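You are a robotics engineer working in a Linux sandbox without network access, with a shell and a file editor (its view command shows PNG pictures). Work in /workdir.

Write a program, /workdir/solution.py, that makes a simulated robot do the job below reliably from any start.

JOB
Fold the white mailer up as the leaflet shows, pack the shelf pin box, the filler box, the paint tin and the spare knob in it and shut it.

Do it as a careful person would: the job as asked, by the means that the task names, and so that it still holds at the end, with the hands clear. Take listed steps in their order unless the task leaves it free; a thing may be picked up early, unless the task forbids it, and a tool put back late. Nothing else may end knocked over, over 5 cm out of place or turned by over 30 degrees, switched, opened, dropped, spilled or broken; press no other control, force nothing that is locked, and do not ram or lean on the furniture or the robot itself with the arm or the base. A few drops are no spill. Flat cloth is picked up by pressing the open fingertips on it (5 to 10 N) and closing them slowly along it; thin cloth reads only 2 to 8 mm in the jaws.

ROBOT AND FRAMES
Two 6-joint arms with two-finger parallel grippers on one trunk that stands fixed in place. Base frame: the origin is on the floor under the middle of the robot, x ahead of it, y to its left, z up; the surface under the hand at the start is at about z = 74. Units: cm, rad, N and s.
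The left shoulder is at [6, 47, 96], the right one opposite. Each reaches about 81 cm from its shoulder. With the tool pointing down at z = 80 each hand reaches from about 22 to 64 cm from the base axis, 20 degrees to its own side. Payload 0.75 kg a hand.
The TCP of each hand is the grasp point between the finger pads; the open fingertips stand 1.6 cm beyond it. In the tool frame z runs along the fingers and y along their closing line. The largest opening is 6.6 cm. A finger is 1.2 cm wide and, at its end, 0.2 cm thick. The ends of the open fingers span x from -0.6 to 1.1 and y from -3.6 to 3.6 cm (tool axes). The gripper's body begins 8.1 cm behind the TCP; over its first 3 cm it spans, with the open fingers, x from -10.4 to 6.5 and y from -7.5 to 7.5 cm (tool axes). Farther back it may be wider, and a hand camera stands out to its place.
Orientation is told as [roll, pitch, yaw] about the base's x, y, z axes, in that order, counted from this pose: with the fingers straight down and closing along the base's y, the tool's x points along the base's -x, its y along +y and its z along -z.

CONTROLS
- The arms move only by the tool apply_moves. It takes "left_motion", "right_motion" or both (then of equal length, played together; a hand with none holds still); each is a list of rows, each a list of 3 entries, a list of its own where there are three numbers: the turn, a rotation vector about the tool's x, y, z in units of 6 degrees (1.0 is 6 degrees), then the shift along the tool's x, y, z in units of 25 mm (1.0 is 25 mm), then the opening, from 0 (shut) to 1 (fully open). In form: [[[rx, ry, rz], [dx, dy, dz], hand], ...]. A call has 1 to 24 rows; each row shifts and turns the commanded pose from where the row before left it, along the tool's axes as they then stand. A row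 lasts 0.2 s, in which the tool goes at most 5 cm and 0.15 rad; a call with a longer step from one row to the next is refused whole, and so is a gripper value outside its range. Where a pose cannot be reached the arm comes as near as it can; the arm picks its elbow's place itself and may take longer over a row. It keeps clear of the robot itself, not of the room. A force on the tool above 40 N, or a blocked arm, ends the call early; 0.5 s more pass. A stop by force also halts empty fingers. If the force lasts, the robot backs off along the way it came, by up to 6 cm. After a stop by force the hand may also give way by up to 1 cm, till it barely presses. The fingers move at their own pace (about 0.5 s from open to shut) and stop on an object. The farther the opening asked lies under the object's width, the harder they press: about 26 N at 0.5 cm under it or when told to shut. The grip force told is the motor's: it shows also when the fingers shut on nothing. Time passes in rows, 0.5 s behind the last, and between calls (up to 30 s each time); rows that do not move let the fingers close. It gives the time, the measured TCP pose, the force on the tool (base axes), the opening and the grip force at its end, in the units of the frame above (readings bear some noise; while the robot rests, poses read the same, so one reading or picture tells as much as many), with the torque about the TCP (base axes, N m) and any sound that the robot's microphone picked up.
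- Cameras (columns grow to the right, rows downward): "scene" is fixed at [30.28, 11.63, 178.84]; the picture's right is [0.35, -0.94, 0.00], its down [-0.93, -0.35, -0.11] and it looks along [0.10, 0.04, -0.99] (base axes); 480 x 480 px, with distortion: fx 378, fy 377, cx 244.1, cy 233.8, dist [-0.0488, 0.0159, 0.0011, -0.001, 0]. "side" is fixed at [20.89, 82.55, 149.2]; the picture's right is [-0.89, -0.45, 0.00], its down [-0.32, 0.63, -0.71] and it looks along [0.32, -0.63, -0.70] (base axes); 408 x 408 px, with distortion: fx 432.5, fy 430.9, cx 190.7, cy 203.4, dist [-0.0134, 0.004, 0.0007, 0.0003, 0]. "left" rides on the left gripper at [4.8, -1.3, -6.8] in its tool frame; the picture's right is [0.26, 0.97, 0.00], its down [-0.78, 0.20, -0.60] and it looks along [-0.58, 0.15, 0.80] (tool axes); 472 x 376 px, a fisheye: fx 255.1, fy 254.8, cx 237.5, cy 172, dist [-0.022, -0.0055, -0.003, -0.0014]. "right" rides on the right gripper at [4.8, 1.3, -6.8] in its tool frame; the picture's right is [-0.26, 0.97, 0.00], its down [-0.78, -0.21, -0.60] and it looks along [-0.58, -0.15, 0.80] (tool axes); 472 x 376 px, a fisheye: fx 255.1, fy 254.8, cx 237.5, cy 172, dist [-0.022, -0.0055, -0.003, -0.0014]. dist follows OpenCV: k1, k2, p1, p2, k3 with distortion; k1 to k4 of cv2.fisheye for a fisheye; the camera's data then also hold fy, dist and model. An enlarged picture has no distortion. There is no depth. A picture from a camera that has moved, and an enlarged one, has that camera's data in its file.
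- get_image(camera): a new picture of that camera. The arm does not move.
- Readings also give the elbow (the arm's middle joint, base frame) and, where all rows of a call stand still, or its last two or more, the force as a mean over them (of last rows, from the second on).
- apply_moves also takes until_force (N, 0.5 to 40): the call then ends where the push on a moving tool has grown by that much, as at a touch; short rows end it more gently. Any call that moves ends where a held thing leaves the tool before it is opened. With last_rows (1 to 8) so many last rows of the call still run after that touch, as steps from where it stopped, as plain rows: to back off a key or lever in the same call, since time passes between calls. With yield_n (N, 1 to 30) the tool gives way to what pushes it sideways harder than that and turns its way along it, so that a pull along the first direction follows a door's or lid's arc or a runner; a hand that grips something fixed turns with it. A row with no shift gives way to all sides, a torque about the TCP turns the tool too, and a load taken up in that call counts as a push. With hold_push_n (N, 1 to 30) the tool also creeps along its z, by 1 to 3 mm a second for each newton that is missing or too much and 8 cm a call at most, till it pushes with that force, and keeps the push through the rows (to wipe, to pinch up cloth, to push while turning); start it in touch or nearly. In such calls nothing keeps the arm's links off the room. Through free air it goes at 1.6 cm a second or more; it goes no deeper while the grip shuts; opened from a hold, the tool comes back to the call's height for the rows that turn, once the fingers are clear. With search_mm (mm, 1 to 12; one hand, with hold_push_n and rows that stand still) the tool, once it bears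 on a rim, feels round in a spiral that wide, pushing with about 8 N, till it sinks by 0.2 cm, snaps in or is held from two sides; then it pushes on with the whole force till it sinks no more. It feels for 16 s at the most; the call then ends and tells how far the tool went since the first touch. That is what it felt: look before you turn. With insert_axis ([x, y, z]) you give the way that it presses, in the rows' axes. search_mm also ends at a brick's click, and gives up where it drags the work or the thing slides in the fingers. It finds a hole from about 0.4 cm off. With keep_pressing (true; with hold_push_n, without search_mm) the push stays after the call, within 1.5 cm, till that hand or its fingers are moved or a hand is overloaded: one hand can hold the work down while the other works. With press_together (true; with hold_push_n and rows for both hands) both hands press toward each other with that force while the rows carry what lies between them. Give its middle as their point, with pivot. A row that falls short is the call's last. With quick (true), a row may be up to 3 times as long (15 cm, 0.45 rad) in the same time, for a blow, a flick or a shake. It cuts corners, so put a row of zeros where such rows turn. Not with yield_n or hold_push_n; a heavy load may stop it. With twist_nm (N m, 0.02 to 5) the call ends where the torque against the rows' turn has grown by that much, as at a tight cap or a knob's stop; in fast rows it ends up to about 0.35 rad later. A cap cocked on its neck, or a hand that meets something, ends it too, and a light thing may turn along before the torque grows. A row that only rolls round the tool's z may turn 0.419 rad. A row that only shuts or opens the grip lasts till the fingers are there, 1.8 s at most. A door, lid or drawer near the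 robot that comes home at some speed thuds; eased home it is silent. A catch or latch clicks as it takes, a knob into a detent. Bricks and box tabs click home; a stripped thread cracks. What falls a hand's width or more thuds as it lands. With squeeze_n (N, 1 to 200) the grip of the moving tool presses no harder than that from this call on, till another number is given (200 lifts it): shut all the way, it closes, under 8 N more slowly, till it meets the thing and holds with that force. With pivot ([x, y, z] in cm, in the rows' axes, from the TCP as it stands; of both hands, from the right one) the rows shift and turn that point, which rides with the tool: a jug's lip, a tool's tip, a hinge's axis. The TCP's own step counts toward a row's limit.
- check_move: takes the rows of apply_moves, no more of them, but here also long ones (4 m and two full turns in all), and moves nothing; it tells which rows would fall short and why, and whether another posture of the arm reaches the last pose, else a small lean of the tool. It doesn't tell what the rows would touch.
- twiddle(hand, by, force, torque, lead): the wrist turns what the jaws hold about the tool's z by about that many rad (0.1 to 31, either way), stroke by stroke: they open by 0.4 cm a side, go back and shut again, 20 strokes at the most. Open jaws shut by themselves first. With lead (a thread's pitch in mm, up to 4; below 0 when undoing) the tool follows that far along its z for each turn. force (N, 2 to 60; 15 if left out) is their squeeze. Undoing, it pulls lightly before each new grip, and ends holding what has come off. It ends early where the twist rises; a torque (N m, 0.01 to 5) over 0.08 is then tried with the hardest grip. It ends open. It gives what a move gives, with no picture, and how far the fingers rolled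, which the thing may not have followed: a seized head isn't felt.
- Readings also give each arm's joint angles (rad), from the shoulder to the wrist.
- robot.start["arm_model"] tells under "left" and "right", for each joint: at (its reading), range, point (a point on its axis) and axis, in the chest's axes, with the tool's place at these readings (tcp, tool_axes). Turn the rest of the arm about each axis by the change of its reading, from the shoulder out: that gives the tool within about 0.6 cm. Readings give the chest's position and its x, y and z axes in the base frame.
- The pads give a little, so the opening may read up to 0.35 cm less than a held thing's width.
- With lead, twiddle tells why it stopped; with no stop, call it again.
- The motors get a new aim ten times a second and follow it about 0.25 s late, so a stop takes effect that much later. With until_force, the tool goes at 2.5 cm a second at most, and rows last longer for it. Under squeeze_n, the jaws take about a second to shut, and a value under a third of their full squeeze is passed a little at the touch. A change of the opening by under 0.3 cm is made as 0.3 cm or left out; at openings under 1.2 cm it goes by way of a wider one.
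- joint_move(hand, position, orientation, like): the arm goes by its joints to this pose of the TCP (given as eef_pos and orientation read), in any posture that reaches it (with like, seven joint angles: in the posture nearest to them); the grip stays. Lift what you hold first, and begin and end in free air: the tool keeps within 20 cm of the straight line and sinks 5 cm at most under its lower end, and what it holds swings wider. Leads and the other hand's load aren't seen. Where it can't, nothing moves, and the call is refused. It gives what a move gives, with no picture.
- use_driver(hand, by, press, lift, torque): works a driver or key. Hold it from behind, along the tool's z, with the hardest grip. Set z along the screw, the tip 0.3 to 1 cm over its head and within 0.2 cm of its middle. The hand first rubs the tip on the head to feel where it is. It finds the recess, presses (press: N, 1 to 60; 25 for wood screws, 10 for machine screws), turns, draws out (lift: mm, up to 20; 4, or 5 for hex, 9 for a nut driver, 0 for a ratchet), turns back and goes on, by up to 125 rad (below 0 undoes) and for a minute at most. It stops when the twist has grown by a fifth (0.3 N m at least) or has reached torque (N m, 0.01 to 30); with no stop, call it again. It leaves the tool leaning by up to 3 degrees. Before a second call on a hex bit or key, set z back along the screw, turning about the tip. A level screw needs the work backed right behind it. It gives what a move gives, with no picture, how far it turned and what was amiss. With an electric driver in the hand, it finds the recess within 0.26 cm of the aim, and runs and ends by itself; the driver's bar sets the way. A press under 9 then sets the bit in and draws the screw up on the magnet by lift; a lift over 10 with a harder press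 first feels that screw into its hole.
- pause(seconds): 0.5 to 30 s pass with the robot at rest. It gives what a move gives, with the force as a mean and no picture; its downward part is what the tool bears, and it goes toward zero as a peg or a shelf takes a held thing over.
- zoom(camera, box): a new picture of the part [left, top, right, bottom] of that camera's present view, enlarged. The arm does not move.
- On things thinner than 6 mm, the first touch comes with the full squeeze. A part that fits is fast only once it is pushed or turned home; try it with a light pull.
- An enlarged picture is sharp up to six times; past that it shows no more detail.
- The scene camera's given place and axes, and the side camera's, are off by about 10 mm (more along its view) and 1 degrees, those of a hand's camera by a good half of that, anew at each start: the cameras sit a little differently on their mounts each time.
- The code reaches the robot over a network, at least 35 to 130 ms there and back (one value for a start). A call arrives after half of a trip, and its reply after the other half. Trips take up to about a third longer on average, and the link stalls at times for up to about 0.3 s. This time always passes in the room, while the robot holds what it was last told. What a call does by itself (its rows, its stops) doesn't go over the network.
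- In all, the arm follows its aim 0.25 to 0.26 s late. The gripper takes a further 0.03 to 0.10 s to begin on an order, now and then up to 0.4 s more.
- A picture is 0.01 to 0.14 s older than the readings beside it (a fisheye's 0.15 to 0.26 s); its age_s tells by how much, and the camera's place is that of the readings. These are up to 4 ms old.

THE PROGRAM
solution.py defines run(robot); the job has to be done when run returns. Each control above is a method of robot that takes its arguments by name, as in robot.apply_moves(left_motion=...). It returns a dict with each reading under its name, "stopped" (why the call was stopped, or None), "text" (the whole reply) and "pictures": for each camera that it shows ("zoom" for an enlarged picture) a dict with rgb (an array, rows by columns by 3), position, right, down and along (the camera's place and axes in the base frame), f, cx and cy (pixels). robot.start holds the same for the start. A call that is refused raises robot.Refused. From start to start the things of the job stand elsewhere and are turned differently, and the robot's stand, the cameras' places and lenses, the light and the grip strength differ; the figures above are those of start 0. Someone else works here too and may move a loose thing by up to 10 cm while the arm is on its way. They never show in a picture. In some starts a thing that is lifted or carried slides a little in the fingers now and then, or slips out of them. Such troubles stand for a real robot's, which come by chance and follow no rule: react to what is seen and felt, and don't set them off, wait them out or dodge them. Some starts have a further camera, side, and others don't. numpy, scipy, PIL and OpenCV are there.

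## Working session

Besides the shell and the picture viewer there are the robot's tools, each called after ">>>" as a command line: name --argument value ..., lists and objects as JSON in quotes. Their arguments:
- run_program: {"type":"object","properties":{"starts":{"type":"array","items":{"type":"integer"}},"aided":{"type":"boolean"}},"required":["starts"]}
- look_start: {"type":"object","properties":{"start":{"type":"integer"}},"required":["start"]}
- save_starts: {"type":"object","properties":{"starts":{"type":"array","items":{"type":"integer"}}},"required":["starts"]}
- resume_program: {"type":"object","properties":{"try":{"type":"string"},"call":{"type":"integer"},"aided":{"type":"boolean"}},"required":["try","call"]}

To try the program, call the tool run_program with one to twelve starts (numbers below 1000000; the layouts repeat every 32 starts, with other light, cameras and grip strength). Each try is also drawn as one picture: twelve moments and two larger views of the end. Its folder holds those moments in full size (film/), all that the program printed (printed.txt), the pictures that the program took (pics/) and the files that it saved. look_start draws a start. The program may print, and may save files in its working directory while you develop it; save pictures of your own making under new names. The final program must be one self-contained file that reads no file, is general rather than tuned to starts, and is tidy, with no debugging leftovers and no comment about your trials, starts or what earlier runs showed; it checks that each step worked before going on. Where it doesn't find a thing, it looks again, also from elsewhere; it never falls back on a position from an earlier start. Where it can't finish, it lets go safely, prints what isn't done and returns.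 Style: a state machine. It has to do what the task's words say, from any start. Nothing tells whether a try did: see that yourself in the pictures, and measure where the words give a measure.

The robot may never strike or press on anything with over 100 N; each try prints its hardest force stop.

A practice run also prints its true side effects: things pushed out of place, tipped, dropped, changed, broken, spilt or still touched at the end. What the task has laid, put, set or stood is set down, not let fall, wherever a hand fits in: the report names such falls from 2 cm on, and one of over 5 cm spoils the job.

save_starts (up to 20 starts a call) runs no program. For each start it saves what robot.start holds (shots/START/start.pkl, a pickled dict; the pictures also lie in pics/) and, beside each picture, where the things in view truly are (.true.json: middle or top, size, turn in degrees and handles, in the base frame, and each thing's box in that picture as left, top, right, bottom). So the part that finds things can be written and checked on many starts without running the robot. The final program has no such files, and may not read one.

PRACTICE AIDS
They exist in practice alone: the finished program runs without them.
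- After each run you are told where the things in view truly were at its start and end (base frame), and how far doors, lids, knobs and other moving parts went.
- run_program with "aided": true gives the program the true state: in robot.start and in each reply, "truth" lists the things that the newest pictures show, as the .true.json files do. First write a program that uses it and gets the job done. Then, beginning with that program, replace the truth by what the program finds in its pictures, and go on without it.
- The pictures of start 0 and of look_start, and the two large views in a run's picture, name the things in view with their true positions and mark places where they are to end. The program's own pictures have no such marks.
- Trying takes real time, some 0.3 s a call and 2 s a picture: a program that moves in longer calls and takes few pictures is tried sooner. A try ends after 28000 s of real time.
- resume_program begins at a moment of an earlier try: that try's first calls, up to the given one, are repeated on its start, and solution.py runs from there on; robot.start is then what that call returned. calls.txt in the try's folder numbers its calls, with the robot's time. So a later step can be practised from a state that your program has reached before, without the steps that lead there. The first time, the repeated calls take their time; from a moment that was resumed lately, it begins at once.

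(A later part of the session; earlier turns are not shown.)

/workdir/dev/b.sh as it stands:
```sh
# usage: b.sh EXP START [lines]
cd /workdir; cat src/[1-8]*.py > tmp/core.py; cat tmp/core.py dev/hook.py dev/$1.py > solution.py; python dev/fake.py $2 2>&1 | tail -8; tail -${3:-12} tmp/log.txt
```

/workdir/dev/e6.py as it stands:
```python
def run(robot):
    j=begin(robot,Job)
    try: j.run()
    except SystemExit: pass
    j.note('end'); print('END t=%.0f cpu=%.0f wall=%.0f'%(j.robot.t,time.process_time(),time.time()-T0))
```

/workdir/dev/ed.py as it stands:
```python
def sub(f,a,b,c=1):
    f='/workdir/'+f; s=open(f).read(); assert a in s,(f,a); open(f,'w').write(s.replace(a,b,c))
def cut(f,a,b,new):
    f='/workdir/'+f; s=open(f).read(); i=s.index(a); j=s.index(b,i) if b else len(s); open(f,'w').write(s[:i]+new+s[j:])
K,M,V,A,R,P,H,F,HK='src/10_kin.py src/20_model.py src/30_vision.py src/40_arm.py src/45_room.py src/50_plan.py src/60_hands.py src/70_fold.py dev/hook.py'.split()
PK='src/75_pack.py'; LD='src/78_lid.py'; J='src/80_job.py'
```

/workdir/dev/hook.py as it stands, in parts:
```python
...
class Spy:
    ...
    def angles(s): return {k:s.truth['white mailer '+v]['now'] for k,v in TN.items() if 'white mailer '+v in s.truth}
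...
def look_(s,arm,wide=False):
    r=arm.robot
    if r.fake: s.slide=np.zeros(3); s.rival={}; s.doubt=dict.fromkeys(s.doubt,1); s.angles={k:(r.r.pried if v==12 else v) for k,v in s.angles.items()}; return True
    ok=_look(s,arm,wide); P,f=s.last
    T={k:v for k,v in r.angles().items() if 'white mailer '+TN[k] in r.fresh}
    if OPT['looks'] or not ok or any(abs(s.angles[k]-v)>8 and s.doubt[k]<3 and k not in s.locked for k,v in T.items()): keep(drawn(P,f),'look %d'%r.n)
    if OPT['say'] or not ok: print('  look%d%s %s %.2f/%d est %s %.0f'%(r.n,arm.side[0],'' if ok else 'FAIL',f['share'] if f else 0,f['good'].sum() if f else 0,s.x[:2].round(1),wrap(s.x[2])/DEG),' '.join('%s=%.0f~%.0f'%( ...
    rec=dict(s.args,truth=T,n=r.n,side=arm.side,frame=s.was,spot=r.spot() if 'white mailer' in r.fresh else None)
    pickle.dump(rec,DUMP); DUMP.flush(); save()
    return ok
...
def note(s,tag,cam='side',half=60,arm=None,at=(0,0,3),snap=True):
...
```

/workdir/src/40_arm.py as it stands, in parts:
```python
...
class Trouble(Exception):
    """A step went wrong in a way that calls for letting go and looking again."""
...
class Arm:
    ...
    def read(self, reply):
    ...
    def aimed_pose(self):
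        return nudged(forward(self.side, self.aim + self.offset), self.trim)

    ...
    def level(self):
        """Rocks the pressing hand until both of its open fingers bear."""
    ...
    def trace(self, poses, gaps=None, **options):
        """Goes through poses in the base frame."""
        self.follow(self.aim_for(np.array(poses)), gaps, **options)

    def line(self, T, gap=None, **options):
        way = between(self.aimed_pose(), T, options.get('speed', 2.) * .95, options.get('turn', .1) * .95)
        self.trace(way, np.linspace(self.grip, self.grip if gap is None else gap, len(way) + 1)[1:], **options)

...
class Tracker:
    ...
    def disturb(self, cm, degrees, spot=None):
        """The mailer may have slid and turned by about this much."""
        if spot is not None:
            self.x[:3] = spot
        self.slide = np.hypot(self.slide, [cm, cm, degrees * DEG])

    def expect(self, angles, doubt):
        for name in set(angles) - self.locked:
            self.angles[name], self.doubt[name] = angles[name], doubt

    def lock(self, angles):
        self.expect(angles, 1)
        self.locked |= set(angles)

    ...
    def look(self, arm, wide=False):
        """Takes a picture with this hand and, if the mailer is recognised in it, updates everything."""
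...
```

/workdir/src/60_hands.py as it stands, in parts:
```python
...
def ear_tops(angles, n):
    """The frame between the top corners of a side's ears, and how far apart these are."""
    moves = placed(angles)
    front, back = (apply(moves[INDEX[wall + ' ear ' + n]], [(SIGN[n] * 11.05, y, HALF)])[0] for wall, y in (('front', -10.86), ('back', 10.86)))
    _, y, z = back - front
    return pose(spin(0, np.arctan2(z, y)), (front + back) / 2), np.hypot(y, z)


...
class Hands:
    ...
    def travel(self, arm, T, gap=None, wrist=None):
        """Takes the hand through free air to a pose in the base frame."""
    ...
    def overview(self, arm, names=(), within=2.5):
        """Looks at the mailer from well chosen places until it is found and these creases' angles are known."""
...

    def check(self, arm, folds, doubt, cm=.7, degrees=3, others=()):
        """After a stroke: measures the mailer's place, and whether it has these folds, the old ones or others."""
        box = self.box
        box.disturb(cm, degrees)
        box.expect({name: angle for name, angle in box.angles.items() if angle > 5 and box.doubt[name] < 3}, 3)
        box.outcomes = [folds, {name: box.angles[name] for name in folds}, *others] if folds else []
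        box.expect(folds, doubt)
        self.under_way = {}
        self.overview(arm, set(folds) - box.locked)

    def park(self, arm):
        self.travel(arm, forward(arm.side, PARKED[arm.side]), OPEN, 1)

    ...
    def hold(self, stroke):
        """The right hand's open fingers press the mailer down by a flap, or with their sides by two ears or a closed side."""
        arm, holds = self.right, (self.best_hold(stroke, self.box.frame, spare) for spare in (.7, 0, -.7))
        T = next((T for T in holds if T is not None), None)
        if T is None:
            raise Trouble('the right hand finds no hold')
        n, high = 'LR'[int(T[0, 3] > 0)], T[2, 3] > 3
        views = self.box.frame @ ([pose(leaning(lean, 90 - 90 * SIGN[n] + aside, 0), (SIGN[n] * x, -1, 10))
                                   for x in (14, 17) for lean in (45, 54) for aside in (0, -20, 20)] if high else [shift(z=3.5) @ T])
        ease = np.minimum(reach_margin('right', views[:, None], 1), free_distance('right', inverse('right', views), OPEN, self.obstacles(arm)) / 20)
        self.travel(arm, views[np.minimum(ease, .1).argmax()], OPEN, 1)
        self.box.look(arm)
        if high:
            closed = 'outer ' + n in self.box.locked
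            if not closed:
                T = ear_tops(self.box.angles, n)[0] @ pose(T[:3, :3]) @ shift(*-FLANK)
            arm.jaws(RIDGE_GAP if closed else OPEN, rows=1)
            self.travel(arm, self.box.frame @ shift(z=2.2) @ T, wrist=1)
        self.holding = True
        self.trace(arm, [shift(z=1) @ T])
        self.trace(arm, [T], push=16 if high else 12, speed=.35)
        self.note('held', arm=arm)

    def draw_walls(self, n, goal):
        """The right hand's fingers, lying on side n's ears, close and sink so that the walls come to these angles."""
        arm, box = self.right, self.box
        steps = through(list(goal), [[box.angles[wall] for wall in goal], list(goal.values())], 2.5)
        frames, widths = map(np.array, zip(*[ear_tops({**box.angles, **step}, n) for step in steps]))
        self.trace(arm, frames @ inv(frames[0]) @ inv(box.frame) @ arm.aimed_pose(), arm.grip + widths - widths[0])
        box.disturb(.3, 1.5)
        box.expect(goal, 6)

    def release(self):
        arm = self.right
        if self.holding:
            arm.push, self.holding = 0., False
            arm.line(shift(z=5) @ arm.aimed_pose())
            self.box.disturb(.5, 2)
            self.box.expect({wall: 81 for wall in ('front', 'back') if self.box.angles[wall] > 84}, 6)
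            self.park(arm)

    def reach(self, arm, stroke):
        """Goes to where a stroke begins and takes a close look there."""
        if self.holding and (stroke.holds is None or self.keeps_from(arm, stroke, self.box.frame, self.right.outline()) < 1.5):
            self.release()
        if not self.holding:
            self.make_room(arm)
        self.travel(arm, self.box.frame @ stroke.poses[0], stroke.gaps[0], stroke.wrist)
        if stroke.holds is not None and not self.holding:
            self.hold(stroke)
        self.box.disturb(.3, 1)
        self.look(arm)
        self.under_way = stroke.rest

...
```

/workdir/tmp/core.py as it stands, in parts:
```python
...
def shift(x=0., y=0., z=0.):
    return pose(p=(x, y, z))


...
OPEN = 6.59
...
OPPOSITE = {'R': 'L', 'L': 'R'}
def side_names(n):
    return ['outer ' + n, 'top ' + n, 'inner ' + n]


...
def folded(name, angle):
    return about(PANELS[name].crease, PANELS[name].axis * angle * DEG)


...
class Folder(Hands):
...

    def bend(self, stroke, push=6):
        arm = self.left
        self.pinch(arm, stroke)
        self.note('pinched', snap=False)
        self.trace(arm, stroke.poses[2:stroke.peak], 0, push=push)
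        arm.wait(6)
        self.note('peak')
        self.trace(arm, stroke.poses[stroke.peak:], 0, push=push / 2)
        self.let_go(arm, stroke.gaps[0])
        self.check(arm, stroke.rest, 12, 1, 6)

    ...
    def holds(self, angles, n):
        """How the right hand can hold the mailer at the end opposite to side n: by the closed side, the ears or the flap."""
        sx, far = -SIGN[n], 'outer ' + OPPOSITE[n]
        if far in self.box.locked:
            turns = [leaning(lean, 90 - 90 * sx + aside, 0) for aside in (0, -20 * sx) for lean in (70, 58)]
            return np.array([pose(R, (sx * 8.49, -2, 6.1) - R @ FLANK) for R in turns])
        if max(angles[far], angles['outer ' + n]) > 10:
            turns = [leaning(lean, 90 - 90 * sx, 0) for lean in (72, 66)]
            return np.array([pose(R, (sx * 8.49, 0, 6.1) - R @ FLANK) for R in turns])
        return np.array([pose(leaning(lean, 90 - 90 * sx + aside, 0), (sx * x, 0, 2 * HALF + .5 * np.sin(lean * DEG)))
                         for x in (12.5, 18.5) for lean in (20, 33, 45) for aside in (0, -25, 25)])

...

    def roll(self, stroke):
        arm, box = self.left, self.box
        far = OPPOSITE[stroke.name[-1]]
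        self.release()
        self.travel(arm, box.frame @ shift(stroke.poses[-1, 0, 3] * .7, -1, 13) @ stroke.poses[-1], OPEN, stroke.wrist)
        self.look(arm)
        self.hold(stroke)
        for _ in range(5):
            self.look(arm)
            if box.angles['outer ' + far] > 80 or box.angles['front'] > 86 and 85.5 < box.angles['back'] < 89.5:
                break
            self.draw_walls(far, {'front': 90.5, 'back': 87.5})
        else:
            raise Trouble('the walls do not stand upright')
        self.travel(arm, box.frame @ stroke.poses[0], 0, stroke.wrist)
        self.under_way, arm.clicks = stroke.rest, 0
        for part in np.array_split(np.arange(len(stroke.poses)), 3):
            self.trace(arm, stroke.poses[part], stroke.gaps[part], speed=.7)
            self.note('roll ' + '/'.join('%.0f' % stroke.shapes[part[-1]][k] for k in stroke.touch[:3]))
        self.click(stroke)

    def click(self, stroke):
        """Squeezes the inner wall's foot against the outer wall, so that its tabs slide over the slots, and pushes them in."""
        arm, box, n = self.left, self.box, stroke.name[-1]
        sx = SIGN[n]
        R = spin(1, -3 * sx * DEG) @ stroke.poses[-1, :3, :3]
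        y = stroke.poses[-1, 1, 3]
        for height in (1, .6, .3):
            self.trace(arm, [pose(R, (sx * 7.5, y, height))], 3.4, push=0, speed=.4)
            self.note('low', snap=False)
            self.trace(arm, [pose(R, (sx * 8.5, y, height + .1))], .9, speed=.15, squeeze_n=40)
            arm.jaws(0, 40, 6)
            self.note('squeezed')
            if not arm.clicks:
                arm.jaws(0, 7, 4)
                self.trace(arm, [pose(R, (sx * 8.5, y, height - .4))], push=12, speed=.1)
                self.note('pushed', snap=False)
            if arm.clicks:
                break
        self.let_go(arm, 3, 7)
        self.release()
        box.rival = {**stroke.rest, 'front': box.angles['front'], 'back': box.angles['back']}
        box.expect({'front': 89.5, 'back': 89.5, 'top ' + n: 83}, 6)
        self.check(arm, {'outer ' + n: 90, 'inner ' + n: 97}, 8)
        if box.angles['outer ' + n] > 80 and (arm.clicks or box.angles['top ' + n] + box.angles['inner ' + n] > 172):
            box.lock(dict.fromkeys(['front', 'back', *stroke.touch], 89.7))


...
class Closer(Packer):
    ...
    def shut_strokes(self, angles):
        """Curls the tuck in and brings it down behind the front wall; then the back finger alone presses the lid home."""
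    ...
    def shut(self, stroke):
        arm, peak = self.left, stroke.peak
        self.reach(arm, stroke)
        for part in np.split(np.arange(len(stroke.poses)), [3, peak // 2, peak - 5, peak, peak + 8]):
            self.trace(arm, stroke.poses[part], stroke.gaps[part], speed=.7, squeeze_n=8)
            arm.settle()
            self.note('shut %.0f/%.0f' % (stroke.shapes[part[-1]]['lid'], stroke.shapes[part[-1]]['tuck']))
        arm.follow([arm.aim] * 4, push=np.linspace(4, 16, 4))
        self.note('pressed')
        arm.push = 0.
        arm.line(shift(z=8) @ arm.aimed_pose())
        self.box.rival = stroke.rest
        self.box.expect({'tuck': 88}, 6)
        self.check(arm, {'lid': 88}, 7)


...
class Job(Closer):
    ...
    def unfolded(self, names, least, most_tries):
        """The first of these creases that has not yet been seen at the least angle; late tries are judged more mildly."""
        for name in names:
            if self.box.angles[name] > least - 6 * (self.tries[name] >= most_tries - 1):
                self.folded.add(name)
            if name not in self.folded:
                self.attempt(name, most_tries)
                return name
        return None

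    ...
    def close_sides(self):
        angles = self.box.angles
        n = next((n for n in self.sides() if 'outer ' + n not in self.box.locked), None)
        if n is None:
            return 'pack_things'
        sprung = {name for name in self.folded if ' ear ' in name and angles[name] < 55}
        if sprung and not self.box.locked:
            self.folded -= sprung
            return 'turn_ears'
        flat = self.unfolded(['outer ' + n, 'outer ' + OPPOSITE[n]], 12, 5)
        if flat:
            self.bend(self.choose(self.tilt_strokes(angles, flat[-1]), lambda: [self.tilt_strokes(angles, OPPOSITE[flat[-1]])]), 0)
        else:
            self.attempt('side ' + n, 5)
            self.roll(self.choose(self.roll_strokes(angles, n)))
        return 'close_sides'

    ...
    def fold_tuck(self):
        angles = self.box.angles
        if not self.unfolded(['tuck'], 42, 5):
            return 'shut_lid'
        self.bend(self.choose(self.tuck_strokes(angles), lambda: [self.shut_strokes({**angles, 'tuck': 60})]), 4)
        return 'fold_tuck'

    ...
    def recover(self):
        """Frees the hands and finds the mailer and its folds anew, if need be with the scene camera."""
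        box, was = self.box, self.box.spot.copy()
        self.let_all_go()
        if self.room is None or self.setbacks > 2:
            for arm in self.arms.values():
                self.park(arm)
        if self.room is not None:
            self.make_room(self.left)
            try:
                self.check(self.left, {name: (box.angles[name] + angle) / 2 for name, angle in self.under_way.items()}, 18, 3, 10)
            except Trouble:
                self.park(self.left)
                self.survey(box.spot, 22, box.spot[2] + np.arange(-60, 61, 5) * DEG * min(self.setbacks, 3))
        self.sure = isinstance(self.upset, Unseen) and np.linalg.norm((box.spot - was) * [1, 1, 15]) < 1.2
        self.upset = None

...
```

```bash
cd /workdir && python - <<'E'
exec(open('/workdir/dev/ed.py').read())
sub(LD,"""        self.box.rival = stroke.rest
        self.box.expect({'tuck': 88}, 6)
        self.check(arm, {'lid': 88}, 7)
""","""        self.check(arm, {'lid': 88, 'tuck': 88}, 8, others=[stroke.rest], hidden=['tuck'])
""")
sub(LD,"push=np.linspace(4, 16, 4)","push=np.linspace(4, 18, 4)")
sub(H,"degrees=3, others=()):","degrees=3, others=(), hidden=()):")
sub(H,"self.overview(arm, set(folds) - box.locked)","self.overview(arm, set(folds) - box.locked - set(hidden))")
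cut(F,"        box.rival = {**stroke.rest",None,"""        closed = {'front': 89.5, 'back': 89.5, **dict(zip(side_names(n), (90, 83, 97)))}
        self.check(arm, closed, 10, others=[{**stroke.rest, 'front': 84, 'back': 80}], hidden=['top ' + n])
        outer, top, inner = (box.angles[name] for name in side_names(n))
        if outer > 80 and (arm.clicks or top + inner > 172 and max(box.doubt['outer ' + n], box.doubt['inner ' + n]) < 4):
            box.lock(dict.fromkeys(['front', 'back', *stroke.touch], 89.7))
""")
cut(F,"    def roll(self, stroke):","        self.travel(arm, box.frame @ stroke.poses[0], 0, stroke.wrist)",'''    def square_walls(self, stroke, n):
        """The holding hand draws the walls upright by side n's ears; it sits down anew where these have slipped away."""
        box, slack = self.box, None
        for _ in range(8):
            self.look(self.left)
            if box.angles['front'] > 86 and 85.5 < box.angles['back'] < 89.5:
                return
            now = ear_tops(box.angles, n)[1] - self.right.grip
            if slack is not None and now > slack + .6:
                self.hold(stroke)
                slack = None
            else:
                slack = now if slack is None else slack
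                self.draw_walls(n, {wall: min(goal, box.angles[wall] + 9) for wall, goal in (('front', 90.5), ('back', 87.5))})
        raise Trouble('the walls do not stand upright')

    def roll(self, stroke):
        arm, box = self.left, self.box
        far = OPPOSITE[stroke.name[-1]]
        self.release()
        self.travel(arm, box.frame @ shift(stroke.poses[-1, 0, 3] * .7, -1, 13) @ stroke.poses[-1], OPEN, stroke.wrist)
        self.look(arm)
        self.hold(stroke)
        if box.locked:
            self.look(arm)
        else:
            self.square_walls(stroke, far)
''')
sub(F,"for lean in (72, 66)]","for lean in (66, 72)]")
sub(F,"def bend(self, stroke, push=6):","def bend(self, stroke, push=8):")
sub(J,"self.shut_strokes({**angles, 'tuck': 60})]), 4)","self.shut_strokes({**angles, 'tuck': 60})]), 5)")
sub(H,"""        n, high = 'LR'[int(T[0, 3] > 0)], T[2, 3] > 3
""","""        n, high = 'LR'[int(T[0, 3] > 0)], T[2, 3] > 3
        self.lift_hold()
""")
sub(H,"""        self.trace(arm, [T], push=16 if high else 12, speed=.35)
        self.note('held', arm=arm)
""","""        self.trace(arm, [T], push=19 if high else 15, speed=.35)
        arm.level()
        if high:
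            self.box.disturb(.4, 2)
            self.box.expect({name: self.box.angles[name] for name in ('front', 'back', 'outer ' + n, 'front ear ' + n, 'back ear ' + n)}, 7)
        self.note('held', arm=arm)
""")
sub(H,"""arm.grip + widths - widths[0])
        box.disturb""","""arm.grip + widths - widths[0])
        arm.level()
        box.disturb""")
cut(H,"    def release(self):","    def reach(self",'''    def lift_hold(self):
        arm = self.right
        if self.holding:
            arm.push, self.holding = 0., False
            arm.line(shift(z=5) @ arm.aimed_pose())
            self.box.disturb(.5, 2)
            self.box.expect({wall: min(self.box.angles[wall], 83) for wall in ('front', 'back')}, 6)

    def release(self):
        if self.holding:
            self.lift_hold()
            self.park(self.right)

''')
sub(J,"""            if self.box.angles[name] > least - 6 * (self.tries[name] >= most_tries - 1):
""","""            late = self.tries[name] >= most_tries - 1
            if self.box.angles[name] > least - 6 * late and (late or self.box.doubt[name] < 7.5):
""")
sub(J,"""        flat = self.unfolded(['outer ' + n, 'outer ' + OPPOSITE[n]], 12, 5)
""","""        if angles['outer ' + n] < 15:
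            self.folded.discard('outer ' + n)
        flat = self.unfolded(['outer ' + n, 'outer ' + OPPOSITE[n]], 15, 5)
""")
sub(J,"""                self.check(self.left, {name: (box.angles[name] + angle) / 2 for name, angle in self.under_way.items()}, 18, 3, 10)
""","""                half_way = {name: (box.angles[name] + angle) / 2 for name, angle in self.under_way.items()}
                self.check(self.left, half_way, 15, 3, 10, [self.under_way])
""")
sub(HK,"s.rival={}","s.outcomes=[]")
E
sh dev/b.sh e7 3; cat dev/all.sh
```

```text
FAKE ok 259 calls 374.1999999999873
 stroke front {'oL': 23, 'F': 84} w1 m0.47
STATE close_sides t=239 n=173 cpu=30 wall=24
 stroke front {'oR': 23, 'F': 84} w1 m0.19
STATE close_sides t=254 n=182 cpu=31 wall=24
drag by front to [  40.   16. -100.]
 stroke front {} w1 m0.50
STATE close_sides t=313 n=221 cpu=34 wall=27
drag by front to [38. 12. 70.]
 stroke front {} w1 m0.37
STATE close_sides t=374 n=261 cpu=38 wall=30
STATE pack_things t=374 n=261 cpu=38 wall=30
END t=374 cpu=38 wall=30
# usage: all.sh "starts"
cd /workdir; export OMP_NUM_THREADS=1; cat src/[1-8]*.py > tmp/core.py; cat tmp/core.py dev/hook.py dev/e6.py > solution.py
echo $1 | tr ' ' '\n' | xargs -P2 -I{} sh -c 'TROUBLES=${TR:-1} WD=/workdir/tmp/d{} python dev/fake.py {} > tmp/o{}.txt 2>&1; echo {} $(grep -v "FAKE limit" tmp/o{}.txt | tail -3 | cut -c1-150) drags $(grep -c "^drag" tmp/d{}/log.txt) $(grep -h "Troub\|   at\|END" tmp/d{}/log.txt | sed "s/Trouble while//" | awk "!s[\$0]++" | cut -c1-110)'
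```

```bash
cd /workdir && nproc && sh dev/all.sh "3 8"
```

```text
2
3 FAKE ok 416 calls 584.5999999999959 drags 9 END t=585 cpu=46 wall=47
8 FAKE ok 422 calls 604.6000000000005 drags 9 END t=605 cpu=48 wall=48
```

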